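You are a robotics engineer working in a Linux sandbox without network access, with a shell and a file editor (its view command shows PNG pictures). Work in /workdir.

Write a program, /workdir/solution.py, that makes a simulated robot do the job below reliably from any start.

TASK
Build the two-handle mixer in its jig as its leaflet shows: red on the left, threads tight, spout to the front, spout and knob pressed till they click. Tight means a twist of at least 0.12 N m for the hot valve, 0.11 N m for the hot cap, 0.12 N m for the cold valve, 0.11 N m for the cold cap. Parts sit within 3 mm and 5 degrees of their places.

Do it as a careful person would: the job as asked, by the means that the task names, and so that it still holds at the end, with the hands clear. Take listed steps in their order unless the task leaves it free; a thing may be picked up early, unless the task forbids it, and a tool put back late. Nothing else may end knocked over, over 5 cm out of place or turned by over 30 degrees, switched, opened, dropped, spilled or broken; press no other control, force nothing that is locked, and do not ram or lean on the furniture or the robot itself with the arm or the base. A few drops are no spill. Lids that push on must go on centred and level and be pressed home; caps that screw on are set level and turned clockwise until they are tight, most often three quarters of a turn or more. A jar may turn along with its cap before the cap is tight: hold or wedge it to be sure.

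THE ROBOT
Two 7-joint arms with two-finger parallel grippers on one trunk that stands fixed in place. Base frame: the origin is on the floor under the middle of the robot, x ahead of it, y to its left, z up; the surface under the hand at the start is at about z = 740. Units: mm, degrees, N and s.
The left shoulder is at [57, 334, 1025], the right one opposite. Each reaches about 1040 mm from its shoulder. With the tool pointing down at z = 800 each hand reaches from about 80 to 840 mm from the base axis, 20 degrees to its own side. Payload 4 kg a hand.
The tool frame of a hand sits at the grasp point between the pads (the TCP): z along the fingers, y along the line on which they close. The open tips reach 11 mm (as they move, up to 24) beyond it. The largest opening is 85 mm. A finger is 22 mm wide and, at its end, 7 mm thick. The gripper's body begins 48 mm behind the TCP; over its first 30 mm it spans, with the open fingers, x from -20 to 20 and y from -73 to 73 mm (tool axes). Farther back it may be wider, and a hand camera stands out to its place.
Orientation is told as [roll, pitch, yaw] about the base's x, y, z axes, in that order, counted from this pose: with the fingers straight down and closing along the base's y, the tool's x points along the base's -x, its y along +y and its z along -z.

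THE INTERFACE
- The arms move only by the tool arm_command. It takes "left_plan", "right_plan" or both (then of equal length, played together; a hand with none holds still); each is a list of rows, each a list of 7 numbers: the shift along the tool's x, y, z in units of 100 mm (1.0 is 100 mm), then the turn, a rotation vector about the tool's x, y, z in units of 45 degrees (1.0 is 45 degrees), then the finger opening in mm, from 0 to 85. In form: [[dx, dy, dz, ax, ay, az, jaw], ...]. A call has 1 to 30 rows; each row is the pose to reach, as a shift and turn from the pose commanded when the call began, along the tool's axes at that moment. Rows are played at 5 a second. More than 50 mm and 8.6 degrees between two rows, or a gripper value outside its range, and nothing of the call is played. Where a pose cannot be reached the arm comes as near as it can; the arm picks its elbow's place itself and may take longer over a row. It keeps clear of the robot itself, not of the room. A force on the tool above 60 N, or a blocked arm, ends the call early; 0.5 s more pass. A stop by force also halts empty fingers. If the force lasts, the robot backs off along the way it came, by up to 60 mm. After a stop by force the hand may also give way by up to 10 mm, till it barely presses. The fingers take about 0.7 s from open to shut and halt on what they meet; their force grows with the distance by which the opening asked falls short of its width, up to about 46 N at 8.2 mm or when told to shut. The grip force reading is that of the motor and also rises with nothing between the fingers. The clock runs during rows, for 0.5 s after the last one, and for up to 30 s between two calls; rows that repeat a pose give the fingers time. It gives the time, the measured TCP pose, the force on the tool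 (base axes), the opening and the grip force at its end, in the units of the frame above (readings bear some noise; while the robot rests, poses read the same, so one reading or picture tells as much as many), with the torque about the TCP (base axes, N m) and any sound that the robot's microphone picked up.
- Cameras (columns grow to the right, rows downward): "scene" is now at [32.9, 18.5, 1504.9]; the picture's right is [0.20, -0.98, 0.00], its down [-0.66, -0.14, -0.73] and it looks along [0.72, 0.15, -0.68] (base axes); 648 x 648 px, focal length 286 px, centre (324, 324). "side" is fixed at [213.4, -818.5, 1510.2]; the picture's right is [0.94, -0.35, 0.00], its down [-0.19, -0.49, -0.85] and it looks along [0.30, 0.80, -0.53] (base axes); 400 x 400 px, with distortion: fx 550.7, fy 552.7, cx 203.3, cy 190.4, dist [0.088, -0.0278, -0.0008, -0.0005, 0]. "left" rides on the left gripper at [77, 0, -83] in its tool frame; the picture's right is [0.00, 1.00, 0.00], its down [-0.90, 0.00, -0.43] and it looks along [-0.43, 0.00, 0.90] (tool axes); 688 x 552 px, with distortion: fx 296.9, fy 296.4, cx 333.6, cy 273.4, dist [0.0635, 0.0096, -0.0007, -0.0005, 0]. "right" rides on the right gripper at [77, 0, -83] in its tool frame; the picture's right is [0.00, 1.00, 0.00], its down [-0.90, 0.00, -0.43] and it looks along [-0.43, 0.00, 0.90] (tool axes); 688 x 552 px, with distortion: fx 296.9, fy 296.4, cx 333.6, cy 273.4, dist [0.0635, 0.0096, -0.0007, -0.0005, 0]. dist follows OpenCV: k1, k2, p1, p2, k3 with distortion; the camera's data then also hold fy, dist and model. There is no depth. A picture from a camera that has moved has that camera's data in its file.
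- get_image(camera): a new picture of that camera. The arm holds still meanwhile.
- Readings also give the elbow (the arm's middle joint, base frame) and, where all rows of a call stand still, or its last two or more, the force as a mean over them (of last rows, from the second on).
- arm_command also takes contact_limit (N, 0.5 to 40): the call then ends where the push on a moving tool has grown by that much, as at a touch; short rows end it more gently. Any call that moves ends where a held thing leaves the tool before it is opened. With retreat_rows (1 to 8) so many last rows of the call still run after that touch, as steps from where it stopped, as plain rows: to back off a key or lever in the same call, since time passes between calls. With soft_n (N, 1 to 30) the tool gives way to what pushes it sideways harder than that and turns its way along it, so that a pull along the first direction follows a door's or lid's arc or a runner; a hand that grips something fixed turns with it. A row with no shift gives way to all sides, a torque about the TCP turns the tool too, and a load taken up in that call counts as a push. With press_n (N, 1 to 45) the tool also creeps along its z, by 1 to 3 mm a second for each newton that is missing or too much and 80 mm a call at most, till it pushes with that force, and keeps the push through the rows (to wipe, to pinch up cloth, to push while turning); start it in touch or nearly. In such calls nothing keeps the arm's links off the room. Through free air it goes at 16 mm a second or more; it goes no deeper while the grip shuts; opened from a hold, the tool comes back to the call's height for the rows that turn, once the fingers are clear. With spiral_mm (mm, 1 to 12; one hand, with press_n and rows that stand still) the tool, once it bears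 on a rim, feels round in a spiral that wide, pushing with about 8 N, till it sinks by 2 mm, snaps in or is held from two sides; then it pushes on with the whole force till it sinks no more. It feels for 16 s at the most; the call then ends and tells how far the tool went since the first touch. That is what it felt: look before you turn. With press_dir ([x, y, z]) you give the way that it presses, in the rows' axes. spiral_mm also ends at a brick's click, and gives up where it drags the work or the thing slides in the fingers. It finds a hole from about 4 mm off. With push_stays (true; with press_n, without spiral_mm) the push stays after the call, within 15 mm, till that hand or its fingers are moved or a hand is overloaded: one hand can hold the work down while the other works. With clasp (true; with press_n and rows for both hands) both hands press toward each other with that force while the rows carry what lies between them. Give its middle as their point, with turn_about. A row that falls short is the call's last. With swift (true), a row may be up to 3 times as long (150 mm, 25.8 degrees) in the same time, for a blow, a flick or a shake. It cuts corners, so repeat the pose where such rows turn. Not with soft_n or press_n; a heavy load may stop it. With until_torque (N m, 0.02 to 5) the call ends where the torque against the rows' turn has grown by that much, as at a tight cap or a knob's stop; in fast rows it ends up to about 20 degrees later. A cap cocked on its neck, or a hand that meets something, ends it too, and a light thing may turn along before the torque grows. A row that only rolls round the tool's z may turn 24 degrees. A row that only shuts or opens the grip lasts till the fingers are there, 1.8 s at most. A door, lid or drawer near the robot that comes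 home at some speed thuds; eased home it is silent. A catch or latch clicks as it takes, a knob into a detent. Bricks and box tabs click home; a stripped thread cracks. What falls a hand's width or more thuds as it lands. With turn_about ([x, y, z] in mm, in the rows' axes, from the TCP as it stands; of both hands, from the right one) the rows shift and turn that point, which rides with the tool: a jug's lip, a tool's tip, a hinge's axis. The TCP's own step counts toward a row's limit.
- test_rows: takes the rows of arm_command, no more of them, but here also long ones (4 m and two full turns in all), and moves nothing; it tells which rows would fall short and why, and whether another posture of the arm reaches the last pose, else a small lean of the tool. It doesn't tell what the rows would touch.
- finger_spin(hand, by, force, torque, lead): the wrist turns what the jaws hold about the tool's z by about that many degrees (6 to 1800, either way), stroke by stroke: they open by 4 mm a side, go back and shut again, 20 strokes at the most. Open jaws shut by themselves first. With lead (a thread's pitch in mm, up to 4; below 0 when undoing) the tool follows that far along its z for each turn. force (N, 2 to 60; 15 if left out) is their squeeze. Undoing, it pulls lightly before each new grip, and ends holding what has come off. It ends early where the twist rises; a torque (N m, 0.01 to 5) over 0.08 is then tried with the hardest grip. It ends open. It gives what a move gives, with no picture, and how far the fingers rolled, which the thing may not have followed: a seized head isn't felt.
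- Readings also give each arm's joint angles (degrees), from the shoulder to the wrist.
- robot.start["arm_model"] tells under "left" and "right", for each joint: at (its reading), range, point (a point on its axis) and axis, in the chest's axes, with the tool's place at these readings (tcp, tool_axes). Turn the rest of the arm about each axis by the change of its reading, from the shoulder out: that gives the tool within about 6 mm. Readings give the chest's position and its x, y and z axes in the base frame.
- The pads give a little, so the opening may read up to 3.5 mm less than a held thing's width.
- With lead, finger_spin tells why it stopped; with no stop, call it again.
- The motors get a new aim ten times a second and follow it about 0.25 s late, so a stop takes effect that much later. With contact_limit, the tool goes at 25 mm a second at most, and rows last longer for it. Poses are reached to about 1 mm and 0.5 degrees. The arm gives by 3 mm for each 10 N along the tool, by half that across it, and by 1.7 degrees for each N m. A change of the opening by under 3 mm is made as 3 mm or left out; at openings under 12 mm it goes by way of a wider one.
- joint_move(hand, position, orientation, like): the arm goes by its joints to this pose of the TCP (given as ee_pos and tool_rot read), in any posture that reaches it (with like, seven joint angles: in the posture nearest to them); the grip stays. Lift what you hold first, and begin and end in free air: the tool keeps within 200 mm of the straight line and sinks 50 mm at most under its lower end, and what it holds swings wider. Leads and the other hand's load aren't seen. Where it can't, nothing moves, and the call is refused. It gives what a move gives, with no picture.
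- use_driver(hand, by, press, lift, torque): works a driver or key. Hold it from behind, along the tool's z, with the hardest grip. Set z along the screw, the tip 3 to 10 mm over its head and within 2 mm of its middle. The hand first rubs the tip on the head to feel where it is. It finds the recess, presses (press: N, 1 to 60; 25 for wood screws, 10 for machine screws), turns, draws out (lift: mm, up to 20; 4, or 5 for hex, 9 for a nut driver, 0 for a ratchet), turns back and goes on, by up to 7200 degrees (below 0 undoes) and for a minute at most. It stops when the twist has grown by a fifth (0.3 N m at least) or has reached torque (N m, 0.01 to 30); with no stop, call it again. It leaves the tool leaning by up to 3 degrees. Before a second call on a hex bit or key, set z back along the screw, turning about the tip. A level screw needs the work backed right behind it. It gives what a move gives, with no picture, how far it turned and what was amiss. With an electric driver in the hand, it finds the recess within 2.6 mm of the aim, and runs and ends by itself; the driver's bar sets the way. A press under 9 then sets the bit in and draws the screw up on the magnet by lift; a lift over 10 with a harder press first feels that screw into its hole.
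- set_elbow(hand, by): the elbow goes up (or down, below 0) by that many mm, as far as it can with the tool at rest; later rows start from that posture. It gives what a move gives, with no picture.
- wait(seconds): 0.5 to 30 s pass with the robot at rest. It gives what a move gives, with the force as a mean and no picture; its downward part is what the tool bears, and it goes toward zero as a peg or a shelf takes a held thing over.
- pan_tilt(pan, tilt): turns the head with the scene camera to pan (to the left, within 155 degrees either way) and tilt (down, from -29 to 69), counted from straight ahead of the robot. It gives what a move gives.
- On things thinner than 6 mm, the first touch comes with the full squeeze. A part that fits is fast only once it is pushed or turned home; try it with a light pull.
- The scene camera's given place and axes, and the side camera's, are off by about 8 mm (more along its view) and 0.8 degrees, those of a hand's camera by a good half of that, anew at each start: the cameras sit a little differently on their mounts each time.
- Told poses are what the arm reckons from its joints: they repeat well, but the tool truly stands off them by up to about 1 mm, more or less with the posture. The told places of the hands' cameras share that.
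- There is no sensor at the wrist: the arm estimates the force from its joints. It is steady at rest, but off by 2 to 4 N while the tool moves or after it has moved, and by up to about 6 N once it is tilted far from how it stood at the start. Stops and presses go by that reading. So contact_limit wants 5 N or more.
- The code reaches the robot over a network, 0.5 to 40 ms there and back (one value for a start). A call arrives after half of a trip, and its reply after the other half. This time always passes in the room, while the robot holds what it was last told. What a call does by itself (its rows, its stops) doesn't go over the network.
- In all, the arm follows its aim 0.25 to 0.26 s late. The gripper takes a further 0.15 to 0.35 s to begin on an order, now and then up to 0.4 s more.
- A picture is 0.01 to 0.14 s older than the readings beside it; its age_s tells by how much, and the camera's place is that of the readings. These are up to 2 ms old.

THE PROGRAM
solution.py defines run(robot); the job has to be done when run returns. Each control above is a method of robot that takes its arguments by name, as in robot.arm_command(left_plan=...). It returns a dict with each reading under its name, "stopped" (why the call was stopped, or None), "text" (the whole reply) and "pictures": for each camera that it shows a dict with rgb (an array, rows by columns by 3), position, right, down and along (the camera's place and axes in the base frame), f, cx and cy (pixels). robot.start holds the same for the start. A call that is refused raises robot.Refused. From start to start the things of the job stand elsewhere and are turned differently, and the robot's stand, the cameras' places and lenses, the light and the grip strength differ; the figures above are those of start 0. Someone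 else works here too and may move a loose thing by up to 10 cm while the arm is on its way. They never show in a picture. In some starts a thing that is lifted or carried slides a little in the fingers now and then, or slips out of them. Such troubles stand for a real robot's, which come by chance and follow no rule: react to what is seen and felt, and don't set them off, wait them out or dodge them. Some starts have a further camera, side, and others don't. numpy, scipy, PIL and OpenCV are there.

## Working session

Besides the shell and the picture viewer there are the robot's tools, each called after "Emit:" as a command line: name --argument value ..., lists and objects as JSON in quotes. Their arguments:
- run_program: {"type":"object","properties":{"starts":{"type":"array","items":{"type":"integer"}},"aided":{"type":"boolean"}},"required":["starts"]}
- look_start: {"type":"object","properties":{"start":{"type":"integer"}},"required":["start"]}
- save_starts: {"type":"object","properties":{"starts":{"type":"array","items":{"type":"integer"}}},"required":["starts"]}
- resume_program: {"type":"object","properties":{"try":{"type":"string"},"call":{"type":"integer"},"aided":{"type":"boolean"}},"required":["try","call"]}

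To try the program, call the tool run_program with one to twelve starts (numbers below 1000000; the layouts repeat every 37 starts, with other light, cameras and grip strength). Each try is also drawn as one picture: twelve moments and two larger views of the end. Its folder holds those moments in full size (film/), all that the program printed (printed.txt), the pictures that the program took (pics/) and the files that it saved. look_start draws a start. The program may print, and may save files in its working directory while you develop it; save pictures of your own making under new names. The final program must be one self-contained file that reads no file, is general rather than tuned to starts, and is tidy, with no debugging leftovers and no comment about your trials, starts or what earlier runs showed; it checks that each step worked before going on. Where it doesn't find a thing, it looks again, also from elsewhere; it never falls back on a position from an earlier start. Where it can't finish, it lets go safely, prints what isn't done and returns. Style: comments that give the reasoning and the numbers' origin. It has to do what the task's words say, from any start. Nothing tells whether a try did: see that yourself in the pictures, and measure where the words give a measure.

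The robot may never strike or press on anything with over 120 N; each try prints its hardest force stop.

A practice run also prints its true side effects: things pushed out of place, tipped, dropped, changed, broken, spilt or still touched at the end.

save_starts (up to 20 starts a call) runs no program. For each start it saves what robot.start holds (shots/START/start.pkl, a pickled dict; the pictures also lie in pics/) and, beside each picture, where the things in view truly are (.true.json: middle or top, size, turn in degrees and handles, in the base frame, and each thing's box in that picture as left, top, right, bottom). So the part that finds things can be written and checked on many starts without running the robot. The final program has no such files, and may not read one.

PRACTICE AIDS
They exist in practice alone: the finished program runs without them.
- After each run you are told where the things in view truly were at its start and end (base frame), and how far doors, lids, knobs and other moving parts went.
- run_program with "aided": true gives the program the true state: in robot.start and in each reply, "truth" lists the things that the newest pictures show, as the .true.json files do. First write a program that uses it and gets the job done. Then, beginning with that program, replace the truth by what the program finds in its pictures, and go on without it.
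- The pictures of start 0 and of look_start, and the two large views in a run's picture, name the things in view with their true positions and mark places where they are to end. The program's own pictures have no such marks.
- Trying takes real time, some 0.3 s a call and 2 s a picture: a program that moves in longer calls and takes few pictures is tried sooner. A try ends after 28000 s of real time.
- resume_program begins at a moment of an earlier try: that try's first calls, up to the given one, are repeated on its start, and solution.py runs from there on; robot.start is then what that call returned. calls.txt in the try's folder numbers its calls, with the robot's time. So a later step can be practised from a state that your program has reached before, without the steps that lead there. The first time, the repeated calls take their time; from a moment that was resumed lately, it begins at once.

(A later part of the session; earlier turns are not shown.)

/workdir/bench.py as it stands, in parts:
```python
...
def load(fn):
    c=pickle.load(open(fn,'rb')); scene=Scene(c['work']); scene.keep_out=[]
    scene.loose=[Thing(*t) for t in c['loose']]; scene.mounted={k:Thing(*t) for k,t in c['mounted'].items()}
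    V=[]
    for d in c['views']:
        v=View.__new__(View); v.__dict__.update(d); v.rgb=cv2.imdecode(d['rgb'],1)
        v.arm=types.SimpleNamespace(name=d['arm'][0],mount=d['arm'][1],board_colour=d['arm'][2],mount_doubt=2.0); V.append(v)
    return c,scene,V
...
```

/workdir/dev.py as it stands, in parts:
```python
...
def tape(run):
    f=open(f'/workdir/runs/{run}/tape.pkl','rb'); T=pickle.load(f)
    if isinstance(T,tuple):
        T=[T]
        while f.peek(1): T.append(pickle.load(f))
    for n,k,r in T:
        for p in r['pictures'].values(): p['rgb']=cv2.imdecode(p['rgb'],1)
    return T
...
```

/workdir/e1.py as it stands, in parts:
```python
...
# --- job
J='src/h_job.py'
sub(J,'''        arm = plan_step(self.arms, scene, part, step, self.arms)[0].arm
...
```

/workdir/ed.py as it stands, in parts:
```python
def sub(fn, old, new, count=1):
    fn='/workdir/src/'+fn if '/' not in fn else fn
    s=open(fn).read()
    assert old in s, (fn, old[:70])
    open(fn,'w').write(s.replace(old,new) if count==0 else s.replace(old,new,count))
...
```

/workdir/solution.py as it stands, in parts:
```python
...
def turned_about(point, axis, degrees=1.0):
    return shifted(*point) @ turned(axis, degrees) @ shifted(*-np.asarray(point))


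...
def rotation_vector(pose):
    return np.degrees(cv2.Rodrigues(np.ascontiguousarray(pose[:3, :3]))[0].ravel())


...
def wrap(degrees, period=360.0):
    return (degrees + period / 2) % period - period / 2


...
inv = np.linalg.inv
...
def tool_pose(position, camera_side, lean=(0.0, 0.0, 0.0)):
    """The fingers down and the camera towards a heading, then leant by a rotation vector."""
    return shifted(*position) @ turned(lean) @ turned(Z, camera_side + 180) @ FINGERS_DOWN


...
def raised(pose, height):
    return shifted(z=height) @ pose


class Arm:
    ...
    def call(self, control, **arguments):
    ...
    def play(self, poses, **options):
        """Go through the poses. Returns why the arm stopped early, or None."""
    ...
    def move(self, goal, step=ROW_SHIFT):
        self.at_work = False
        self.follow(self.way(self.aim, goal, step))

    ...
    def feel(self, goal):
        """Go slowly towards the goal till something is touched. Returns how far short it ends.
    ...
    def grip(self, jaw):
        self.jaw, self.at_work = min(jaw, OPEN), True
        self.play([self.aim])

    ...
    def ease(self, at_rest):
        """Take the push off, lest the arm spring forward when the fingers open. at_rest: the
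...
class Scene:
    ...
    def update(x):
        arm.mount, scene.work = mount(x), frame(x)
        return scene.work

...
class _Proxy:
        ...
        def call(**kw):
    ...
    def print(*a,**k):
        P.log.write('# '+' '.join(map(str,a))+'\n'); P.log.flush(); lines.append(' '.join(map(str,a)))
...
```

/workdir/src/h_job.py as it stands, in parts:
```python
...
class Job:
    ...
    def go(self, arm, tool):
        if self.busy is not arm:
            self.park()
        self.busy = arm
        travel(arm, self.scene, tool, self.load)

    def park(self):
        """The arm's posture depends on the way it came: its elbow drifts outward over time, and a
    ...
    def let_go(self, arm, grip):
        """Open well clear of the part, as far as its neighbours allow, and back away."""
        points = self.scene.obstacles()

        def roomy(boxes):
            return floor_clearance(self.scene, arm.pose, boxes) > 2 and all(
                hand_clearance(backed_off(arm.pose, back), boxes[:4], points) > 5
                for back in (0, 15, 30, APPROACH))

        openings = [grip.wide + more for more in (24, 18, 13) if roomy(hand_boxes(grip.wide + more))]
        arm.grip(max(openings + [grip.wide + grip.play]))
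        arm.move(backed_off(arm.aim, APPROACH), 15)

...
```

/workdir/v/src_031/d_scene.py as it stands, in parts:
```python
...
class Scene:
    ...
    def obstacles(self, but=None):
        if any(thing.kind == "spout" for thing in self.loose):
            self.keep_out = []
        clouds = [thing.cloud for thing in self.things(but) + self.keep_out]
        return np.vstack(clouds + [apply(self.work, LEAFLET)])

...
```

```bash
cd /workdir && cat src/a_base.py
```

```text
import itertools
from contextlib import suppress
from functools import cache, cached_property
from typing import NamedTuple

import cv2
import numpy as np
from scipy import ndimage
from scipy.optimize import least_squares
from scipy.spatial import cKDTree

# ------------------------------------------------------------------------------------------
# Geometry. Millimetres and degrees; a pose is a 4 x 4 matrix.
# ------------------------------------------------------------------------------------------
X, Y, Z = np.eye(3)


def unit(v):
    return v / (np.linalg.norm(v, axis=-1, keepdims=True) + 1e-12)


def shifted(x=0.0, y=0.0, z=0.0):
    pose = np.eye(4)
    pose[:3, 3] = x, y, z
    return pose


def turned(axis, degrees=1.0):
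    """The turn by the rotation vector axis * degrees."""
    pose = np.eye(4)
    pose[:3, :3] = cv2.Rodrigues(np.radians(np.asarray(axis, float) * degrees))[0]
    return pose


def turned_about(point, axis, degrees=1.0):
    return shifted(*point) @ turned(axis, degrees) @ shifted(*-np.asarray(point))


def spun(pose, turns):
    return [pose @ turned(Z, turn) for turn in turns]


def rotation_vector(pose):
    return np.degrees(cv2.Rodrigues(np.ascontiguousarray(pose[:3, :3]))[0].ravel())


def apply(pose, points):
    return np.asarray(points) @ pose[:3, :3].T + pose[:3, 3]


def angle(a, b):
    return np.degrees(np.arccos(min(max(a @ b / np.sqrt((a @ a) * (b @ b)), -1.0), 1.0)))


def swing(a, b):
    """The shortest turn that takes direction a to direction b."""
    return turned(unit(np.cross(a, b)), angle(a, b))


def heading(v):
    return np.degrees(np.arctan2(v[1], v[0]))


def wrap(degrees, period=360.0):
    return (degrees + period / 2) % period - period / 2


def tilt(pose):
    return angle(pose[:3, 2], Z)


inv = np.linalg.inv

# ------------------------------------------------------------------------------------------
# Shapes. The sizes were measured in close pictures taken with a calibrated hand camera.
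# ------------------------------------------------------------------------------------------
# PLAIN has no colour to go by; VAGUE has no edge sharp enough to fit either.
CHROME, BRASS, RED, BLUE, WHITE, WOOD, HOLE, LETTER, PLAIN, VAGUE = range(10)


def lathe(profile, material, place=np.eye(4), facets=36):
    """Rings of a turned solid. A profile point is (r, z) or (r, z, material from here on);
    r < 0 stands for a hexagon with that distance to its flats."""
    phi = np.arange(facets) * 360.0 / facets
    circle = np.stack([np.cos(np.radians(phi)), np.sin(np.radians(phi)), 0 * phi], 1)
    hexagon = circle / np.cos(np.radians(wrap(phi, 60)))[:, None]
    rings, materials = [], []
    for r, z, *change in profile:
        material = change[0] if change else material
        rings.append(apply(place, (circle * r if r >= 0 else hexagon * -r) + z * Z))
        materials.append(material)
    return rings, materials


def block(depth, width, bottom, top, material, corner=0.0, place=np.eye(4), hollow=0.0):
    """Rings of a box, with its upright corners rounded; the middle of its top may be left out."""
    half = np.array([depth, width]) / 2
    corners = half * [[1, -1], [1, 1], [-1, 1], [-1, -1], [1, -1]]
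    line = np.vstack([np.linspace(a, b, int(np.linalg.norm(b - a) / 4), endpoint=False)
                      for a, b in zip(corners, corners[1:])])
    if corner:
        core = np.clip(line, corner - half, half - corner)
        line = core + corner * unit(line - core)
    rings = [apply(place, np.c_[line * scale, np.full(len(line), z)])
             for scale, z in ((hollow, bottom), (1, bottom), (1, top), (hollow, top))]
    return rings, [material] * 4


class Shape:
    """A surface made of sheets of rings: its faces, its possible edges and its voxels."""

    VOXEL = 0.8

    def __init__(self, *sheets, opaque=True):
        faces, edges, self.grids, self.opaque = [], [], [], opaque
        for rings, materials in sheets:
            grid, paint = [rings[0]], []
            for a, b, material in zip(rings, rings[1:], materials):
                steps = int(np.ceil(np.linalg.norm(b - a, axis=1).max() / 3))
                grid += list(np.linspace(a, b, steps + 1)[1:])
                paint += [material] * steps
            grid = np.array(grid)
            self.grids.append(grid)
            ahead = np.roll(grid, -1, 1)
            area = np.cross(ahead[:-1] - grid[1:], ahead[1:] - grid[:-1]) / 2
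            normal = unit(area)
            paint = np.broadcast_to(np.array(paint)[:, None, None], normal.shape[:2] + (1,))
            middle = (grid[1:] + grid[:-1] + ahead[1:] + ahead[:-1]) / 4
            faces.append(np.dstack([middle, area, paint]).reshape(-1, 7))
            # Each edge with its ends, its two faces and their materials: round, then along.
            edges.append(np.dstack([grid[1:-1], ahead[1:-1], normal[:-1], normal[1:],
                                    paint[:-1], paint[1:]]).reshape(-1, 14))
            edges.append(np.dstack([grid[:-1], grid[1:], np.roll(normal, 1, 1), normal,
                                    paint, paint]).reshape(-1, 14))
        faces, edges = np.vstack(faces), np.vstack(edges)
        self.points, self.paint = faces[:, :3], faces[:, 6].astype(int)
        self.normals, self.areas = unit(faces[:, 3:6]), np.linalg.norm(faces[:, 3:6], axis=1)
        edges = edges[(edges[:, 12:] != VAGUE).any(1)]
        self.edge_points = (edges[:, :3] + edges[:, 3:6]) / 2
        self.edge_steps = edges[:, 3:6] - edges[:, :3]
        self.edge_faces = edges[:, 6:12].reshape(-1, 2, 3)
        self.creased = ((self.edge_faces.prod(1).sum(1) < np.cos(np.radians(25)))
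                        | (edges[:, 12] != edges[:, 13]) & (edges[:, 13] != LETTER))
        vertices = np.vstack([grid.reshape(-1, 3) for grid in self.grids])
        self.low, self.high = vertices.min(0), vertices.max(0)
        self.centre = (self.low + self.high) / 2
        self.radius = np.linalg.norm(vertices - self.centre, axis=1).max()
        # One vertex for each 2.5 mm cell is dense enough to test clearances.
        self.cloud = vertices[np.unique(np.round(vertices / 2.5), axis=0, return_index=True)[1]]
        self.sample = self.cloud[np.linspace(0, len(self.cloud) - 1, 48).astype(int)]

    @cached_property
    def voxels(self):
        solid = np.zeros(((self.high - self.low) / self.VOXEL).astype(int) + 4, bool)
        for grid in self.grids:
            closed = np.concatenate([grid, grid[:, :1]], 1).astype(np.float32)
            dense = cv2.resize(closed, None, fx=8, fy=6).reshape(-1, 3)
            solid[tuple(((dense - self.low) / self.VOXEL + 1.5).astype(int).T)] = True
        return ndimage.binary_fill_holes(solid)

    def hides(self, points, eye):
        """Which of the points (in the shape's frame) this solid hides from the eye."""
        ray = unit(eye - points)
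        with np.errstate(divide="ignore", invalid="ignore"):
            ends = np.stack([(self.low - points) / ray, (self.high - points) / ray])
        enter, leave = np.maximum(ends.min(0).max(1), 0.5), ends.max(0).min(1)
        hidden = (leave > enter) & self.opaque
        if hidden.any():
            steps = np.linspace(enter[hidden], leave[hidden], int(min(self.radius, 40)) + 10)
            cells = (points[hidden] + steps[..., None] * ray[hidden] - self.low) / self.VOXEL + 1.5
            hidden[hidden] = self.voxels[tuple(cells.astype(int).T)].any(1)
        return hidden

    def outline(self, eye):
        """Indices of the edges that show from the eye: creases and the silhouette."""
        facing = np.einsum("nij,nj->ni", self.edge_faces, eye - self.edge_points) > 0
        drawn = np.flatnonzero((facing[:, 0] != facing[:, 1]) | (facing[:, 0] & self.creased))
        lifted = self.edge_points[drawn] + 1.2 * unit(self.edge_faces[drawn].sum(1))
        return drawn[~self.hides(lifted, eye)]


def valve_shape(colour):
    return Shape(lathe([(0, 0), (8, 0), (9, 1), (9, 12), (-11, 12), (-11, 21, colour), (-11, 32),
                        (6.5, 32), (6.5, 37.7), (3.8, 37.7, BRASS), (3.8, 57), (2.6, 57),
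                        (2.6, 66.2), (1.8, 67), (0, 67)], BRASS))


def cap_shape(colour):
    return Shape(lathe([(0, 0), (3.3, 0, colour), (12, 0), (12, 13), (10.6, 15), (4, 15, LETTER),
                        (0, 15)], HOLE))


def handle_shape():
    hub = lathe([(4.3, 1.2), (5.5, 0), (11, 0), (11, 20), (5.5, 20), (4.3, 18.8), (4.3, 1.2)],
                CHROME)
    arm = [(0, 9), (3.5, 9)] + [(5.5 * np.sin(phi), 23.5 - 5.5 * np.cos(phi))
                                for phi in np.linspace(0.69, np.pi, 9)]
    return Shape(hub, *(lathe(arm, CHROME, shifted(z=10) @ turned(Z, spin) @ turned(Y, 90), 16)
                        for spin in (0, 90, 180, 270)))


def spout_stem():
    """Spigot, collar and riser."""
    return lathe([(0, 0), (8, 0), (9, 1), (9, 26, CHROME), (16, 26), (16, 29), (9, 37), (9, 113)],
                 BRASS, facets=24)


def spout_shape():
    """The stem on the z axis, a half circle towards x, and the nozzle."""
    rings, materials = spout_stem()
    tube = rings[-1]
    rings += [apply(turned_about((45, 0, 113), Y, bend), tube) for bend in range(6, 181, 6)]
    nozzle, _ = lathe([(9, 118), (10.7, 118), (10.7, 133), (0, 133)], CHROME,
                      turned_about((45, 0, 113), Y, 180), 24)
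    rings += nozzle
    return Shape((rings, materials + [CHROME] * (len(rings) - len(materials))))


def tube(x, y, outer, inner, bottom, top, material):
    return lathe([(inner, bottom), (outer, bottom), (outer, top), (inner, top), (inner, bottom)],
                 material, shifted(x, y))


TABLE_TOP = 740.0
# The work frame lies on the board's top, under the spout's hub; x points to the back.
BOARD_LOW, BOARD_HIGH = np.array([-120.0, -340.0]), np.array([200.0, 340.0])
BOARD_THICKNESS = 10.0
PORT_Y, PORT_TOP, PLATE_TOP, HUB_TOP = 51.0, 70.0, 56.0, 86.0
GUIDE_X, GUIDE_TOP = 34.0, 63.0
HOT_HOLDER, COLD_HOLDER = (-65.0, 140.0), (-65.0, -140.0)
ROD_STAND, SPOUT_STAND = (130.0, -150.0), (140.0, 140.0)
PEG_X, PEG_Y = 25.0, 160.0


def fixture_shapes():
    """What is fixed to the board: the body in its jig, and the parts' wooden holders."""
    def socket(x, y, outer, mouth, bore, top, material, sides):
        return lathe([(0, 38), (outer, 38, sides), (outer, top, material), (mouth, top, VAGUE),
                      (bore, top - mouth + bore), (bore, 40), (0, 40)], VAGUE, shifted(x, y))

    sheets = {
        "hot port": socket(0, PORT_Y, 14.5, 10.6, 9.5, PORT_TOP, BRASS, BRASS),
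        "cold port": socket(0, -PORT_Y, 14.5, 10.6, 9.5, PORT_TOP, BRASS, BRASS),
        "hot holder": tube(*HOT_HOLDER, 17, 9.5, 0, 13, WOOD),
        "cold holder": tube(*COLD_HOLDER, 17, 9.5, 0, 13, WOOD),
        "rod stand": tube(*ROD_STAND, 10, 3, 0, 24, WOOD),
        "spout stand": tube(*SPOUT_STAND, 17, 9.5, 0, 24, WOOD),
        "hub": socket(0, 0, 16, 10.7, 9.5, HUB_TOP, CHROME, VAGUE),
        "guide": socket(GUIDE_X, 0, 8, 4, 3.3, GUIDE_TOP, CHROME, VAGUE),
        "jig": block(50, 170, 0, 36, WOOD),
        "plate": block(51, 159, 36, PLATE_TOP, VAGUE, corner=14),
        "hot peg": tube(PEG_X, PEG_Y, 3.5, 0.1, 0, 12, VAGUE),
        "cold peg": tube(PEG_X, -PEG_Y, 3.5, 0.1, 0, 12, VAGUE),
    }
    return {name: Shape(sheet) for name, sheet in sheets.items()}


ROD_PROFILE = [(0, 0), (2.5, 0), (2.5, 81), (5, 81), (5, 85), (2.5, 85), (2.5, 94), (1.5, 95), (0, 95)]
SHAPES = {
    "hot valve": valve_shape(RED),
    "cold valve": valve_shape(BLUE),
    "shroud": Shape(lathe([(19.5, 0), (21.7, 0), (19, 32.3), (16, 38), (7, 38), (7, 36), (15, 36),
                           (17, 32), (19.5, 0)], CHROME)),
    "handle": handle_shape(),
    "hot cap": cap_shape(RED),
    "cold cap": cap_shape(BLUE),
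    "rod": Shape(lathe(ROD_PROFILE, CHROME, facets=20)),
    # Lying, the rod's flanks mirror the board, and all that shows is a bright streak.
    "lying rod": Shape(lathe(ROD_PROFILE, VAGUE, facets=20),
                       lathe([(0, 0.5), (1.6, 0.5), (1.6, 82), (2.8, 82), (2.8, 86.5), (1.6, 86.5),
                              (1.6, 93), (0, 93)], CHROME, facets=20), opaque=False),
    "knob": Shape(lathe([(0, 10), (2.8, 10), (2.8, 0), (7.5, 0), (7.5, 15.5), (4, 20), (0, 20)],
                        WHITE, facets=24)),
    "ring": Shape(lathe([(16.8, 1), (17.8, 0), (21, 0), (21, 16), (17.8, 16), (16.8, 15),
                         (16.8, 1)], CHROME, facets=48)),
    "spout": spout_shape(),
    "stem": Shape(spout_stem()),
}
FIXTURES = fixture_shapes()
BOARD = Shape(block(*BOARD_HIGH - BOARD_LOW, -BOARD_THICKNESS, 0, PLAIN, hollow=0.99,
                    place=shifted(*(BOARD_LOW + BOARD_HIGH) / 2)), opaque=False)
# The leaflet, 420 mm wide, leans back behind the board, up to 60 mm off its middle.
LEAFLET = np.array([(222 + 0.6 * z, y, z) for y in range(-270, 271, 10) for z in range(0, 270, 10)])


class Thing:
    """A shape at a pose. Its tag stays the same wherever it is put."""

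    def __init__(self, kind, pose, shape=None, tag=None):
        self.kind, self.pose, self.shape = kind, pose, shape or SHAPES[kind]
        self.tag = tag or object()

    def at(self, pose):
        return Thing(self.kind, pose, self.shape, self.tag)

    @property
    def centre(self):
        return apply(self.pose, self.shape.centre)

    @property
    def cloud(self):
        return apply(self.pose, self.shape.cloud)

    @property
    def sample(self):
        return apply(self.pose, self.shape.sample)


# ------------------------------------------------------------------------------------------
# The hand, in its tool frame, as measured in pictures taken by the other hand.
# ------------------------------------------------------------------------------------------
CAMERA_IN_TOOL, CAMERA_DOWN = np.array([77.0, 0.0, -83.0]), np.array([-0.9, 0.0, -0.43])
PAD_HALF_WIDTH, PAD_LENGTH = 11.0, 37.0


def tip_reach(opening):
    """How far the tips stand beyond the TCP: the fingers swing on 57 mm links, which gives
    the stated 11 mm when open and 24 mm when nearly shut."""
    return np.sqrt(57.15 ** 2 - (opening / 2 - 5.4) ** 2) - 32.5


def hand_boxes(opening):
    """The hand as boxes [low, high] for y >= 0; the other half is their mirror image."""
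    y, tip = opening / 2, tip_reach(opening)
    return np.array([
        [(-11, y, tip - 38), (11, y + 7, tip)],                     # pad
        [(-9, y + 7, tip - 38), (9, y + 14.5, tip - 6)],            # finger behind the pad
        [(-14, y + 1, tip - 54), (14, y + 31, tip - 38)],           # knuckle
        [(-18, y * 0.7, -48), (18, min(y + 43, 76), tip - 54)],     # links
        [(-20, 0, -100), (20, min(y + 56, 76), -48)],               # palm
        [(-42, 0, -350), (42, 42, -98)],                            # wrist
        [(-56, 0, -120), (-30, 20, -83)],                           # plug
        [(30, 0, -128), (98, 14, -83)],                             # camera and its bracket
        [(30, 0, -168), (80, 47, -136)],                            # the arm's sensor head
    ], float)


def both_halves(boxes):
    mirrored = boxes.copy()
    mirrored[:, :, 1] = -boxes[:, ::-1, 1]
    return np.concatenate([boxes, mirrored])
```

```bash
cd /workdir && cat src/f_plan.py src/g_steps.py
```

```text
# ------------------------------------------------------------------------------------------
# Choosing how to take a part. The pads always close across its axis; the hand may come in along
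# that axis or at a slant to it. A slant brings far places within reach, and it stands a lying
# part up: the hand leans one way to take it and the other way to set it down.
# ------------------------------------------------------------------------------------------
class Grip(NamedTuple):
    narrow: float        # the part's width between the pads, from
    wide: float          # to
    low: float           # the stretch of its axis that the pads may cover, from
    high: float          # to
    slant: float = 180   # the most that the hand may slant from that axis
    play: float = 10     # how much wider the fingers open
    cost: float = 0
    centred: float = 20  # at a smaller slant the part is held in the middle of the pads' width


VALVE_GRIP = Grip(22, 25.4, 14, 30, play=8)  # across the flats, or the corners if it lies
HANDLE_GRIP = Grip(30, 41, 4, 12, slant=15, play=7)  # between its arms
CAP_GRIP = Grip(24, 24, 2, 12)
GRIPS = {
    "hot valve": [VALVE_GRIP],
    "cold valve": [VALVE_GRIP],
    "shroud": [Grip(38.5, 41.5, 17, 31)],
    "handle": [HANDLE_GRIP],
    "hot cap": [CAP_GRIP],
    "cold cap": [CAP_GRIP],
    "rod": [Grip(10, 10, 80, 86, slant=75), Grip(5, 5, 55, 69, play=14, cost=0.5)],
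    "knob": [Grip(15, 15, 3, 15)],
    "ring": [Grip(42, 42, 4, 14, play=8)],
    "spout": [Grip(18, 18, 60, 80, play=14), Grip(18, 18, 85, 105, play=14)],
}
SLANTS = [0, 5, -5, 15, -15, *range(10, 181, 10), *range(-170, 0, 10)]
APPROACH, LIFT = 40.0, 35.0  # LIFT frees a part from the deepest holder


@cache
def grasps(grip, slant):
    """Tool poses in a part's frame that close along its y axis, with their costs, best first.
    A grasp is good if the grip's stretch lies 4 mm or more inside the pads' edges."""
    line, tip = np.linspace(grip.low * Z, grip.high * Z, 9), tip_reach(grip.narrow)
    found = []
    for depth, aside in itertools.product(np.arange(1, 14, 1.5), (0, -3, 3, -6, 6, -8, 8)):
        tool = (shifted(*line[4]) @ turned(Y, slant) @ FINGERS_DOWN
                @ shifted(aside, 0, depth - tip))
        x, _, z = apply(inv(tool), line).T
        hold = np.clip(np.minimum(PAD_HALF_WIDTH - abs(x), tip - z) / 4, 0, 1).mean()
        if hold > 0.35 and abs(slant) <= grip.slant and not (aside and abs(slant) < grip.centred):
            found.append((grip.cost + 3 * (1 - hold) + abs(aside) / 30, tool))
    return sorted(found, key=lambda pair: pair[0])


@cache
def gripping_hand(grip):
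    """The open hand and the shut pads, whose tips reach farthest."""
    return np.vstack([hand_boxes(grip.wide + grip.play), hand_boxes(grip.narrow)[:1]])


def gripping_frames(part):
    """The part's frame, turned about its axis to each way in which the pads can close on it."""
    if part.kind == "handle":
        return spun(part.pose, range(45, 360, 90))
    if "valve" in part.kind and tilt(part.pose) < 45:
        return spun(part.pose, range(30, 360, 60))
    level = heading(part.pose[2, :3])  # at this turn the y axis is level
    return spun(part.pose, level + np.arange(0, 360, 10))


@cache
def pinches(kind):
    """Places where the pads could close on a part, usual or not: pairs of opposite points of its
    surface, as their middle, their direction and their distance."""
    shape, found = SHAPES[kind], []
    total = np.cumsum(shape.areas)
    for k in np.searchsorted(total, np.linspace(0, total[-1], 122)[1:-1]):
        point, normal = shape.points[k], shape.normals[k]
        deep = (point - shape.points) @ normal
        aside = np.linalg.norm(shape.points - point + deep[:, None] * normal, axis=1)
        width = deep[(aside < 2.5) & (shape.normals @ normal < -0.9) & (deep < 45)].max(initial=0)
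        if width > 4:
            found.append((point - width / 2 * normal, normal, round(width)))
    return found


def way_out(scene, part):
    """The shift that frees a part with the least rubbing: straight up, unless it has fallen under
    something."""
    if tilt(part.pose) < 30:
        return LIFT * Z
    nearest, cloud = cKDTree(scene.obstacles(part)), part.cloud
    ways = [Z] + [apply(turned(Z, side) @ turned(Y, slope), Z)
                  for slope in (40, 75) for side in range(0, 360, 30)]

    def rubbing(way):
        points = np.vstack([cloud + k * way for k in range(5, 61, 5)])
        return (nearest.query(points, distance_upper_bound=3)[0] < 3).sum() - 10 * way[2]

    return LIFT * min(ways, key=rubbing)


def strain(arm, tool, rise):
    """How awkward the pose is, with the moves straight up and straight back from it."""
    lean = angle(tool[:3, 2], -Z)
    if lean > 92:
        return np.inf
    effort = max(map(arm.effort, (tool, raised(tool, rise), backed_off(tool, APPROACH))))
    return effort + (lean / 50) ** 2 + abs(tool[1, 3] - arm.shoulder[1]) / 1000


def crowding(scene, points, tool, grip, rise):
    """A cost that grows as the hand, open or shut, comes near the floor or the points, at this
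    pose or on the way straight up from it."""
    boxes = gripping_hand(grip)
    floor, room = floor_clearance(scene, tool, boxes), AMPLE
    for height in np.arange(0, rise, 25):
        if floor > 0.8 and room > 1:
            room = min(room, hand_clearance(raised(tool, height), boxes, points))
    return 1 / floor + 4 / room + scene.staleness(tool) if floor > 0.8 and room > 1 else np.inf


def spares(part, tool, grip):
    """Whether the hand comes in and shuts without touching the part anywhere but in the grip."""
    cloud, wide_open = part.cloud, hand_boxes(grip.wide + grip.play)
    checks = [(0, hand_boxes(grip.wide + 2), 0.3), (0, wide_open, 1), (20, wide_open, 1),
              (0, wide_open[4:], 8), (APPROACH, wide_open[4:], 8)]
    return all(hand_clearance(backed_off(tool, back), boxes, cloud) > least
               for back, boxes, least in checks)


class Berths:
    """Places where a part may be set down: frames with their z axis along the part's, each with
    a cost. rise is how far above them the way down begins. With front, it matters where the
    part's x axis ends up."""

    def __init__(self, frames, costs, rise, front=None):
        self.frames, self.rise, self.front = frames, rise, front
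        self.costs = np.broadcast_to(costs, len(frames))

    def misfit(self, pose):
        return 0 if self.front is None else (angle(pose[:3, 0], self.front) / 40) ** 2

    def ranked(self, arm, grasp):
        """The reachable frames with their costs, cheapest first. The camera should look down on
        the work, since it guides the last millimetres."""
        found = []
        for frame, cost in zip(self.frames, self.costs):
            tool = frame @ grasp
            cost += strain(arm, tool, self.rise)
            if cost < np.inf:
                glance = angle(apply(tool, CAMERA_IN_TOOL) - tool[:3, 3], Z)
                found.append((cost + max(glance - 55, 0) / 30, frame))
        return sorted(found, key=lambda pair: pair[0])


def usable(ranked, extra_cost, slack):
    """The ranked frames with their extra cost added, but for those that can't be near the best."""
    found, best = [], np.inf
    for cost, frame in ranked:
        if cost < best + slack:
            cost += extra_cost(frame)
            best = min(best, cost)
            found += [(cost, frame)] * bool(cost < np.inf)
    return found


class Plan(NamedTuple):
    cost: float
    arm: Arm
    grip: Grip
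    grasp: np.ndarray  # the tool in either of the next two frames
    take: np.ndarray
    put: np.ndarray


def plan_move(arms, scene, part, berths):
    """The easiest way for one of the arms to bring the part to one of the berths, or None."""
    points = scene.obstacles(part)
    here = points[np.linalg.norm(points - part.centre, axis=1) < 300]
    there = points[cKDTree([frame[:3, 3] for frame in berths.frames]).query(points)[0] < 300]
    frames, options = gripping_frames(part), []
    for arm, grip, slant in itertools.product(arms, GRIPS[part.kind], SLANTS):
        for _, grasp in grasps(grip, slant)[:1]:
            takes = sorted(((strain(arm, frame @ grasp, LIFT)
                             + angle(frame[:3, :3] @ grasp[:3, 0], arm.pose[:3, 0]) / 400, frame)
                            for frame in frames), key=lambda pair: pair[0])
            puts = takes[0][0] < np.inf and berths.ranked(arm, grasp)
            if puts:
                options.append((takes[0][0] + puts[0][0], arm, grip, slant, takes, puts))
    # Clearances take long to reckon, so the search ends with the first few good plans.
    plans, slack = [], 3 * (berths.front is not None)
    for bound, arm, grip, slant, takes, puts in sorted(options, key=lambda option: option[0]):
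        found = []
        for grasp_cost, grasp in grasps(grip, slant):
            if len(found) == 3 or any(bound + grasp_cost + 0.5 > plan.cost for plan in plans):
                break

            def taking(frame):
                cost = crowding(scene, here, frame @ grasp, grip, LIFT)
                return cost if cost < np.inf and spares(part, frame @ grasp, grip) else np.inf

            good_takes = usable(takes, taking, slack)
            good_puts = good_takes and usable(
                puts, lambda frame: crowding(scene, there, frame @ grasp, grip, berths.rise), slack)
            pairs = [Plan(grasp_cost + take_cost + put_cost
                          + berths.misfit(put @ inv(take) @ part.pose), arm, grip, grasp, take, put)
                     for (take_cost, take), (put_cost, put) in itertools.product(good_takes, good_puts)]
            found += sorted(pairs, key=lambda plan: plan.cost)[:1]
        plans += sorted(found, key=lambda plan: plan.cost)[:1]
        if len(plans) == 5:
            break
    return min(plans, key=lambda plan: plan.cost, default=None)


def plan_fetch(arms, scene, part, spots, skew):
    """The easiest way to bring a part out of an awkward place to one of the spots, just as it
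    lies and by any pinch, or None. The pads may close askew by some degrees and swing it round."""
    points, cloud = scene.obstacles(part), part.cloud
    here = points[np.linalg.norm(points - part.centre, axis=1) < 350]
    options, middle = [], cloud.mean(0)
    for point, across, width in pinches(part.kind):
        point, across = apply(part.pose, point), part.pose[:3, :3] @ across
        slope = np.degrees(np.arcsin(np.clip(across[2], -1, 1)))
        slope *= abs(slope) > 15  # friction makes up for that much
        grip = Grip(width, width + 1 + abs(skew) // 3, -2, 2, centred=0)
        lacking = max(scene.floor(point) + 4.7 - point[2], 0)  # the very tips have to nip a thin part
        cost = abs(slope) / 40 + np.linalg.norm(point - middle) / 30 + lacking
        for flip, slant in itertools.product((1, -1), (*range(-24, 25, 8), 32, -32, 45, -45, 60, -60)):
            frame = (shifted(*point + lacking * Z) @ turned(Z, heading(flip * across) - 90 + skew)
                     @ turned(X, flip * slope))
            tool = frame @ grasps(grip, slant)[0][1]
            options += [(cost + strain(arm, tool, LIFT), arm, grip, slant, frame) for arm in arms]
    axis = part.pose[:3, 2] * np.copysign(1, part.pose[2, 2])
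    tip = min(angle(axis, Z), 40) * (part.kind == "handle")  # so that it falls flat
    lie = turned(unit(np.cross(axis, Z)), tip) @ shifted(*-part.centre)
    lie = raised(lie, -apply(lie, cloud)[:, 2].min())
    carries = [shifted(*spot) @ turned(Z, turn) @ lie for spot in spots for turn in range(0, 360, 30)]
    plans = []
    for cost, arm, grip, slant, frame in sorted(options, key=lambda option: option[0]):
        if cost == np.inf or len(plans) == 12:
            break
        clear = (pair for pair in grasps(grip, slant)
                 if floor_clearance(scene, frame @ pair[1], gripping_hand(grip)) > 0.8)
        for grasp_cost, grasp in itertools.islice(clear, 0, 7, 3):
            tool = frame @ grasp
            take_cost = cost + grasp_cost + crowding(scene, here, tool, grip, LIFT)
            if take_cost < np.inf and spares(part, tool, grip):
                ranked = sorted(((strain(arm, carry @ tool, LIFT), carry) for carry in carries),
                                key=lambda pair: pair[0])
                puts = usable(ranked, lambda carry: crowding(scene, points, carry @ tool, grip, LIFT), 0)
                plans += [Plan(take_cost + put_cost, arm, grip, grasp, frame, carry @ frame)
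                          for put_cost, carry in puts[-1:]]
                break
    return min(plans, key=lambda plan: plan.cost, default=None)


# ------------------------------------------------------------------------------------------
# The leaflet's steps. Heights are those of a part's lower end above the board.
# ------------------------------------------------------------------------------------------
class Step(NamedTuple):
    name: str
    kind: str
    x: float
    y: float
    home: float          # its height in the end
    entry: float         # the top of what it goes into, onto or past
    proud: float = 0.0   # how far above home it comes to rest before it is screwed or pressed
    pitch: float = 0.0   # of its thread
    clicks: bool = False


ROD_FOOT = 39.5
STEPS = [
    Step("hot valve", "hot valve", 0, PORT_Y, 58, PORT_TOP, 4.5, 1.5),
    Step("cold valve", "cold valve", 0, -PORT_Y, 58, PORT_TOP, 4.5, 1.5),
    Step("hot shroud", "shroud", 0, PORT_Y, PLATE_TOP, 125),
    Step("cold shroud", "shroud", 0, -PORT_Y, PLATE_TOP, 125),
    Step("hot handle", "handle", 0, PORT_Y, 96, 125),
    Step("cold handle", "handle", 0, -PORT_Y, 96, 125),
    Step("hot cap", "hot cap", 0, PORT_Y, 116, 125, 3.1, 1.0),
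    Step("cold cap", "cold cap", 0, -PORT_Y, 116, 125, 3.1, 1.0),
    Step("rod", "rod", GUIDE_X, 0, ROD_FOOT, GUIDE_TOP),
    Step("knob", "knob", GUIDE_X, 0, 126, 134.5, 1.5, clicks=True),
    Step("ring", "ring", 0, 0, PLATE_TOP, 112),
    Step("spout", "spout", 0, 0, 59.5, HUB_TOP, 1.5, clicks=True),
]
ROD = next(step for step in STEPS if step.kind == "rod")
HOVER = 10.0  # above the entry
# The rod has play in its guide: it stands upright, or leans about this point by up to 2.5 degrees.
ROD_PIVOT, ROD_LEAN = np.array([GUIDE_X, 0, 51]), 2.5
SPOUT_TOP_GRIP = Grip(18, 18, 101, 125, slant=30, play=16)  # the pads reach into the bend


def seat_berths(step, scene):
    """The seat, in all the turns that the hand may have there. The handles' arms end square to
    the body. Ring and rod may slide down the last bit, as the fingers have little room there."""
    seat = scene.work @ shifted(step.x, step.y, step.home + step.proud)
    turns = {"handle": range(45, 360, 90), "ring": range(0, 360, 5)}.get(step.kind, range(0, 360, 10))
    drops = {"ring": (0, 6, 12, 18), "rod": (0, 5, 10)}.get(step.kind, (0,))
    return Berths([frame for drop in drops for frame in spun(raised(seat, drop), turns)],
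                  np.repeat(drops, len(turns)) / 10, step.entry + HOVER - step.home - step.proud,
                  -scene.work[:3, 0] if step.kind == "spout" else None)


def free_spots(scene, part):
    """The handiest point on the board with room for the part and the fingers, and another."""
    grid = np.mgrid[-80:121:20, -300:301:20, :1].reshape(3, -1).T
    edge = np.minimum(grid[:, :2] - BOARD_LOW, BOARD_HIGH - grid[:, :2]).min(1)
    spots = apply(scene.work, grid)
    room = np.minimum(cKDTree(scene.obstacles(part)[:, :2]).query(spots[:, :2])[0], edge + 15)
    cost = (np.maximum(part.shape.radius + 35 - room, 0) * 20 + 2 * grid[:, 0]
            + np.abs(spots[:, 1]))
    spots = spots[np.argsort(cost)]
    return spots[0], next(spot for spot in spots if np.linalg.norm(spot - spots[0]) > 120)


def rest_berths(scene, part):
    """Ways to set the part down at a free spot: upright if it stands so, else on its side."""
    middle = shifted(z=-part.shape.centre[2])
    radius = part.shape.high[1]
    lies = [(shifted(z=radius) @ ON_SIDE @ turned(Z, turn) @ middle, 2) for turn in (0, 180)]
    if part.kind in ("shroud", "handle", "hot cap", "cold cap", "knob", "ring"):
        lies = lies * (part.kind != "handle") + [(UPRIGHT, 0)]
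    options = [(shifted(*spot) @ turned(Z, turn) @ lie, cost + extra) for lie, cost in lies
               for extra, spot in enumerate(free_spots(scene, part)) for turn in range(0, 360, 30)]
    return Berths(*zip(*options), LIFT)


def plan_step(arms, scene, part, step, takers):
    """A plan by which one of the takers brings the part to its seat, and True; or else to where
    it can be taken better, and False. The plan is None if they can't get at the part."""
    seat = seat_berths(step, scene)
    plan = plan_move(takers, scene, part, seat)
    if plan:
        return plan, True
    rest = rest_berths(scene, part)
    for _ in range(0 if step.kind == "spout" else 5):  # the spout doesn't lie as it is put
        plan = plan_move(takers, scene, part, rest)
        if not plan:
            break
        if plan_move(arms, scene, part.at(plan.put @ inv(plan.take) @ part.pose), seat):
            return plan, False
        rest.costs = rest.costs + [3 * (angle(frame[:3, 2], plan.put[:3, 2]) < 40)
                                   for frame in rest.frames]
    fetches = (plan_fetch(takers, scene, part, free_spots(scene, part), skew)
               for skew in (0, 25, -25, 45, -45))
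    return next(filter(None, fetches), None), False


def plan_turning(arms, scene, part, grip, start_turns, multiple, most):
    """The arm, its grasp in the part's frame and the longest clockwise stroke that it can make,
    as a multiple of so many degrees. The stroke may begin at any of the start turns."""
    points = scene.obstacles(part)
    points = points[np.linalg.norm(points - part.centre, axis=1) < 250]
    part_points = points[np.linalg.norm(points - part.centre, axis=1) < 40]
    options = []
    for slant in (0, 5, -5, 10, -10, 15, -15, 20, -20, 30, -30):
        roomy = [(cost + crowding(scene, part_points, part.pose @ grasp, grip, 1), grasp)
                 for cost, grasp in grasps(grip, slant)]
        grasp_cost, grasp = min(roomy, key=lambda pair: pair[0])
        tools = np.array(spun(part.pose, range(0, 360, 10))) @ grasp
        free = np.array([crowding(scene, points, tool, grip, 1) < np.inf for tool in tools])
        for arm in arms:
            efforts = np.array([max(arm.effort(tool), arm.effort(backed_off(tool, APPROACH)))
                                for tool in tools])
            for start in start_turns:
                order = (start // 10 - np.arange(most // 10 + 1)) % 36
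                count = np.cumprod((free & (efforts < 1.1))[order]).sum()
                stroke = 10 * (count - 1) // multiple * multiple
                if stroke >= 30:
                    options.append((grasp_cost + efforts[order[:count]].mean() + abs(slant) / 20
                                    + 1.5 * most / stroke, arm, turned(Z, start) @ grasp, stroke))
    if not options:
        raise Trouble(f"the hands can't get at the {part.kind}")
    return min(options, key=lambda option: option[0])[1:]


def plan_knob_press(arms, scene, knob):
    """The arm, and its pose with a level face of the shut fingers on the knob's top: their ends
    or, where the arm is too short for that, their side."""
    top = apply(knob.pose, knob.shape.high[2] * Z)
    points, boxes, options = scene.obstacles(knob), hand_boxes(0), []
    for arm, side in itertools.product(arms, range(0, 360, 15)):
        tipped = 90 * np.cross(apply(turned(Z, side), X), Z)
        for tool in (backed_off(tool_pose(top, side), tip_reach(0)),
                     tool_pose(top, side, tipped) @ shifted(PAD_HALF_WIDTH, 0, 8 - tip_reach(0))):
            room = max(hand_clearance(tool, boxes, points), 0.1)
            options.append((strain(arm, tool, LIFT) + 4 / room, arm, tool))
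    cost, arm, tool = min(options, key=lambda option: option[0])
    if cost > 20:
        raise Trouble("the hands can't get at the knob")
    return arm, tool


def plan_spout_press(arms, scene, spout, poses):
    """The arm and its grasp on the top of the riser, good for the spout at both poses."""
    points, grip, options = scene.obstacles(spout), SPOUT_TOP_GRIP, []
    for slant, flip in itertools.product(range(-20, 21, 5), (0, 180)):
        flipped = ((cost, turned(Z, flip) @ grasp) for cost, grasp in grasps(grip, slant))
        good = (pair for pair in flipped if spares(spout.at(np.eye(4)), pair[1], grip))
        for (cost, grasp), arm in itertools.product(itertools.islice(good, 1), arms):
            cost += sum(strain(arm, pose @ grasp, 1) + crowding(scene, points, pose @ grasp, grip, 1)
                        for pose in poses)
            options.append((cost + abs(slant) / 10, arm, grasp))
    cost, arm, grasp = min(options, key=lambda option: option[0])
    if cost == np.inf:
        raise Trouble("the hands can't get at the spout")
    return arm, grasp
```

```bash
cd /workdir && ./lg.sh 031_start2 275 295; cat lg.sh; cat ex4.py | head -60
```

```text
275 L c17 [625.2,309.9,832.6] [0.0,-0.3,-136.5] F[1.0,-1.1,-0.7] T-0.16 g85.3 
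# plan hot handle True left 2.2 [625. 311.6 759.9] 0 lean 0 0
277 L c2 [625.6,311.5,816.0] [0.0,-0.3,-126.9] F[0.6,-0.6,1.9] T-0.06 g48.2 
# before 0.52 [ 0.1 -0. 0.1]
279 L c1 [625.5,312.0,797.7] [0.0,-0.3,-126.9] F[1.6,-1.4,-0.1] T-0.11 g48.2 
280 L c3 feel [625.5,311.8,775.9] [0.0,-0.3,-126.9] F[0.9,-0.7,0.7] T-0.1 g48.2 
281 L c1 [625.2,311.0,776.4] [0.2,-0.1,-127.4] F[0.3,-2.3,0.8] T-0.06 g32.0 
282 L c3 [625.5,311.1,811.6] [0.2,0.0,-127.3] F[1.5,-2.9,-1.5] T-0.13 g32.0 
283 L c18 [599.8,201.3,911.4] [-0.1,0.0,135.0] F[1.3,-1.8,0.7] T-0.09 g32.0 
# in hand [46.7 46.7] 0 [-0.1 -0.1 -0.2] [ 0. 0.4 -0. ]
285 L c1 [600.3,201.9,907.4] [-0.1,0.0,135.2] F[1.1,-1.9,1.2] T-0.07 g32.0 
286 L c4 feel [600.5,201.6,872.5] [0.0,-0.3,134.7] F[-0.3,-2.6,4.7] T-0.09 g32.0 
# lower 0.1
287 L c1 [600.5,201.6,872.6] [0.0,-0.3,134.7] F[0.8,-1.4,-1.0] T-0.08 g65.2 
288 L c3 [600.5,201.3,910.4] [0.0,-0.3,134.7] F[-0.5,-1.2,0.5] T-0.29 g65.2 
# measure hot handle 1.0 0.47 off [-0. -0.] yaw -5.1 [600.3 150.8]
290 L c2 [600.5,201.6,929.6] [-0.1,-0.3,121.8] F[0.3,-1.6,-0.2] T-0.26 g85.3 
292 L c17 [600.2,202.0,929.7] [0.0,0.2,-102.9] F[1.7,-2.3,1.0] T-0.02 g85.3 
# measure hot handle 0.5 0.5 off [-0.1 -0. ] yaw -5.5 [600.1 150.7]
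# hot handle: the hot handle is askew
294 L c1 [600.2,202.1,929.8] [0.0,0.2,-103.0] F[1.8,-2.3,1.0] T0.0 g85.3 
295 L c4 [600.6,202.0,970.1] [0.1,0.2,-103.0] F[0.2,-2.0,0.9] T-0.18 g85.3 
#!/bin/bash
# lg.sh run first last: the calls of a try (first may be a pattern; then last is a count of lines)
if [[ $2 =~ ^[0-9]+$ ]]; then awk -v a=$2 -v b=$3 '/^[0-9]/{n=$1} n>=a && n<=b' runs/$1/log.txt; else grep -m1 -B${4:-0} -A$3 "$2" runs/$1/log.txt; fi | grep -v "get_image\|^##" | sed "s/ q\[.*\] e\[[^]]*\]//; s/ w[0-9]* / /; s/ t[0-9.]* / /; s/arm_c/c/; s/{'contact_limit': 8.0}/feel/; s/{'until_torque': 0.35}/tq/; s/{'press_n': \([0-9]*\)}/P\1/; s/(\(left\|right\) hand)//; s/the force on the tool changed.*/touch/; s/the torque grew.*/torque/; s/stopped in //; s/; the commanded.*//; s/  */ /g" | cut -c1-170

import pickle
np.set_printoptions(precision=1, suppress=True, linewidth=200, legacy='1.25')
def setup(robot, run, upto):
    f=open(f'/workdir/runs/{run}/tape.pkl','rb'); rd={}
    for _ in range(upto+1): rd.update(pickle.load(f)[2])
    rd.update(robot.start)
    return rd,[Arm(robot,rd,n) for n in('left','right')]
def tr(rd,arm):
    arm.call('get_image',camera=arm.name)
    return [(t['name'][:5],t['centre'],t['tilt'],t['yaw'],t['foot_top_z']) for t in rd['truth'] if t['name'] in('waste rod','rod knob')]
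def st(arm,label):
    r=arm.readings
    print(label,arm.reading('ee_pos'),arm.reading('tool_rot'),'F',arm.reading('ft_force'),'T',r[arm.name+'_torque'],'g',arm.gap,r.get('clicked'),(r['stopped'] or '')[:50])
def run(robot):
    rd,(L,R)=setup(robot,'022_start9',444); rd['clicked']=False
    top=np.array([684.3,0.3,897.5])
    R.jaw=OPEN
    R.move(raised(R.aim,60))
    eye=backed_off(tool_pose(top-10*Z,60,65*np.cross(Z,unit(np.array([-0.3,-1,0])))),45)
    print(R.effort(eye))
    R.sweep(R.way(R.aim,raised(eye,60))); R.sweep(R.way(R.aim,eye)); print(tr(rd,R))
    scene=Scene(shifted(650.3,0.3,750)); scene.keep_out=[]
    for stp in STEPS[:10]: scene.mounted[stp.name]=Thing(stp.kind,shifted(stp.x,stp.y,stp.home+1.5*stp.clicks))
    arm,tool=plan_knob_press([L],scene,scene.placed(scene.mounted['knob'])[0]); print(tool,L.effort(tool))
    L.rest_posture=np.array([-20,10,0,125,0,45,-30.]); print(L.reading('joint angles'))
    L.unwind(); print(L.reading('joint angles'),L.reading('elbow'),L.pose[:3,3],rd['time_s'])
    L.jaw=0; travel(L,scene,raised(tool,25)); print(L.reading('joint angles'),L.reading('elbow'))
    L.move(raised(tool,8)); L.feel(raised(tool,-3)); st(L,'touch'); print(tr(rd,R))
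    point=apply(L.pose,tip_reach(0)*Z)
    for force in range(12,46,3):
        L.press(force,point)
        st(L,force); 
        if rd['clicked']: break
    print(tr(rd,R))
    L.move(raised(L.aim,45)); travel(L,scene,L.parking); print(L.reading('joint angles'),L.reading('elbow'))
```

```bash
cd /workdir && cat > /tmp/p.py <<'E'
from ed import *
sub('src/h_job.py','''        if self.busy is not arm:
            self.park()
        self.busy = arm
''','''        if self.busy is not arm or (arm.contorted and not self.load):
            self.park()
        self.busy = arm
''')
E
PYTHONPATH=. python /tmp/p.py; cat > ex5.py <<'E'

import pickle
np.set_printoptions(precision=1, suppress=True, linewidth=200, legacy='1.25')
def setup(robot, run, upto):
    f=open(f'/workdir/runs/{run}/tape.pkl','rb'); rd={}
    for _ in range(upto+1): rd.update(pickle.load(f)[2])
    rd.update(robot.start)
    return rd,[Arm(robot,rd,n) for n in('left','right')]
def tr(rd,arm):
    arm.call('get_image',camera=arm.name)
    T=[t for t in rd['truth'] if t['name'] in('cross handle',) and abs(t['centre'][1]-201)<30]
    return T[0] if T else None
def run(robot):
    rd,(L,R)=setup(robot,'031_start2',286)
    L.jaw=0
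    home=tool_pose((600.5,201.6,872.5),135+180)
    print(rotation_vector(inv(home)@L.pose))
    out={}
    first=True
    for rep in range(4):
      for v in 'ABCDE':
        t0=tr(rd,L) if rep==0 else None
        if v=='C':
            L.play([L.aim]*5,press_n=18,press_dir=L.downward); L.ease(0)
        else: L.ease(0)
        if v=='B':
            L.grip(36); L.grip(40)
        if v=='D':
            L.grip(31); L.grip(35); L.grip(39)
        if v=='E':
            L.grip(41)
            L.grip(48)
        else: L.grip(65)
        t1=tr(rd,L)
        L.grip(48)
        y=wrap(t1['yaw'],90)
        out.setdefault(v,[]).append(round(y,1))
        if rep==0: print(v,t0 and (t0['centre'],t0['yaw'],t0['foot_top_z']),t1['centre'],t1['yaw'],t1['foot_top_z'])
        L.move(turned_about(home[:3,3],Z,y)@home)
        L.grip(0)
        L.move(raised(L.aim,30),12)
        L.move(raised(home,30))
        L.feel(raised(home,-2))
    for k,v in out.items(): print(k,v)
E
cat src/[a-h]_*.py ex5.py > solution.py
```

```text
(no output)
```

Emit:
resume_program --try "031_start2" --call 286 --aided true

```text
start 2: the program ran to its end; ended at 851 s after 210 calls; force stops 0; side effects: tap handle hot is still touched; picture: runs/032_start2/film.png
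truly, at the start (base frame, mm): bell shroud middle [488.0, 412.0, 769.0], turned 48.0 degrees; cross handle middle [625.0, 310.0, 760.0], turned -90.0 degrees; bell shroud middle [535.0, -65.0, 769.0], turned -90.0 degrees; cross handle middle [630.0, 4.0, 760.0], turned 39.0 degrees; spout ring middle [628.0, 458.0, 758.0], turned -167.0 degrees; waste rod middle [730.0, 0.0, 797.0], turned -90.0 degrees; hot valve middle [533.0, 203.0, 761.0], turned 32.0 degrees; hot cap middle [579.0, 520.0, 747.0], turned 49.0 degrees; cold valve middle [535.0, 10.0, 784.0], turned -90.0 degrees; cold cap middle [535.0, -140.0, 757.0], turned -90.0 degrees; swan spout middle [740.0, 337.0, 834.0], turned -179.0 degrees; rod knob middle [630.0, -110.0, 760.0], turned -90.0 degrees; tap body middle [607.0, 150.0, 793.0], turned -90.0 degrees; tap board middle [640.0, 150.0, 763.0], turned -90.0 degrees
truly, at the end (base frame, mm): bell shroud middle [600.0, 201.0, 825.0], turned 153.0 degrees; cross handle middle [601.0, 202.0, 856.0], turned -180.0 degrees; bell shroud middle [599.0, 99.0, 825.0], turned 108.0 degrees; cross handle middle [630.0, 4.0, 760.0], turned 39.0 degrees; spout ring middle [628.0, 458.0, 758.0], turned -167.0 degrees; waste rod middle [730.0, 0.0, 797.0], turned -90.0 degrees; hot valve middle [601.0, 201.0, 842.0], turned 150.0 degrees; hot cap middle [579.0, 520.0, 747.0], turned 49.0 degrees; cold valve middle [600.0, 99.0, 842.0], turned 100.0 degrees; cold cap middle [535.0, -140.0, 757.0], turned -90.0 degrees; swan spout middle [739.0, 337.0, 834.0], turned -179.0 degrees; rod knob middle [630.0, -110.0, 760.0], turned -90.0 degrees; tap body middle [607.0, 150.0, 793.0], turned -90.0 degrees; tap board middle [640.0, 150.0, 763.0], turned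 -90.0 degrees; mixer leaflet middle [910.0, 150.0, 873.0], turned -90.0 degrees; microfibre cloth middle [709.0, -332.0, 760.0], its own corners [[682.0, -233.0, 743.0], [689.0, -372.0, 742.0], [677.0, -426.0, 767.0], [800.0, -221.0, 742.0]], 31% lying open
[ 0.  -0.3  0.3]
A ([600.0, 202.0, 856.0], 180.0, [846.0, 866.0]) [599.0, 201.0, 856.0] 176.0 [846.0, 866.0]
B ([600.0, 201.0, 856.0], 180.0, [846.0, 866.0]) [601.0, 201.0, 856.0] -180.0 [846.0, 866.0]
C ([601.0, 201.0, 856.0], 180.0, [846.0, 867.0]) [601.0, 201.0, 856.0] 175.0 [846.0, 866.0]
D ([600.0, 201.0, 856.0], 180.0, [846.0, 866.0]) [600.0, 201.0, 856.0] -180.0 [846.0, 866.0]
E ([601.0, 201.0, 856.0], -180.0, [846.0, 867.0]) [599.0, 201.0, 856.0] 179.0 [846.0, 866.0]
A [-4.0, -7.0, -5.0, -2.0]
B [0.0, 0.0, -1.0, -2.0]
C [-5.0, -3.0, -5.0, -5.0]
D [0.0, 0.0, 0.0, 0.0]
E [-1.0, 1.0, 2.0, 2.0]
```

```bash
cd /workdir && cat > /tmp/p.py <<'E'
from ed import *
sub('src/h_job.py','''        """Open well clear of the part, as far as its neighbours allow, and back away."""
        points = self.scene.obstacles()
''','''        """Open well clear of the part, as far as its neighbours allow, and back away. Pads that
        spring open give it a twist, so they first ease off in steps, which takes 12 mm or more."""
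        points, width = self.scene.obstacles(), arm.gap
        for more in (-1, 3, 7) if width > 13 else ():
            arm.grip(width + more)
''')
E
PYTHONPATH=. python /tmp/p.py; sed -i 's/_SEED=2/_SEED=3/' zdev.py; ./mk.sh && timeout 550 python dry.py 0 2>&1 | tail -30; cp -r src v/src_033
```

```text
0 12 done, 494 calls 3343 rows 80s | plan hot valve True left 6.8 [538.  21. 761.] 90 lean 31 60 | plan cold valve True left 2.9 [585.  10. 784.] 0 lean 0 0 | plan knob True left 3.5 [ 680. -110.  760.] 0 lean 20 20 | hold knob left 2.9 0.0 lean 5 | hold knob left 3.5 2.5 lean 7 | hold knob left 3.8 2.5 lean 2
```

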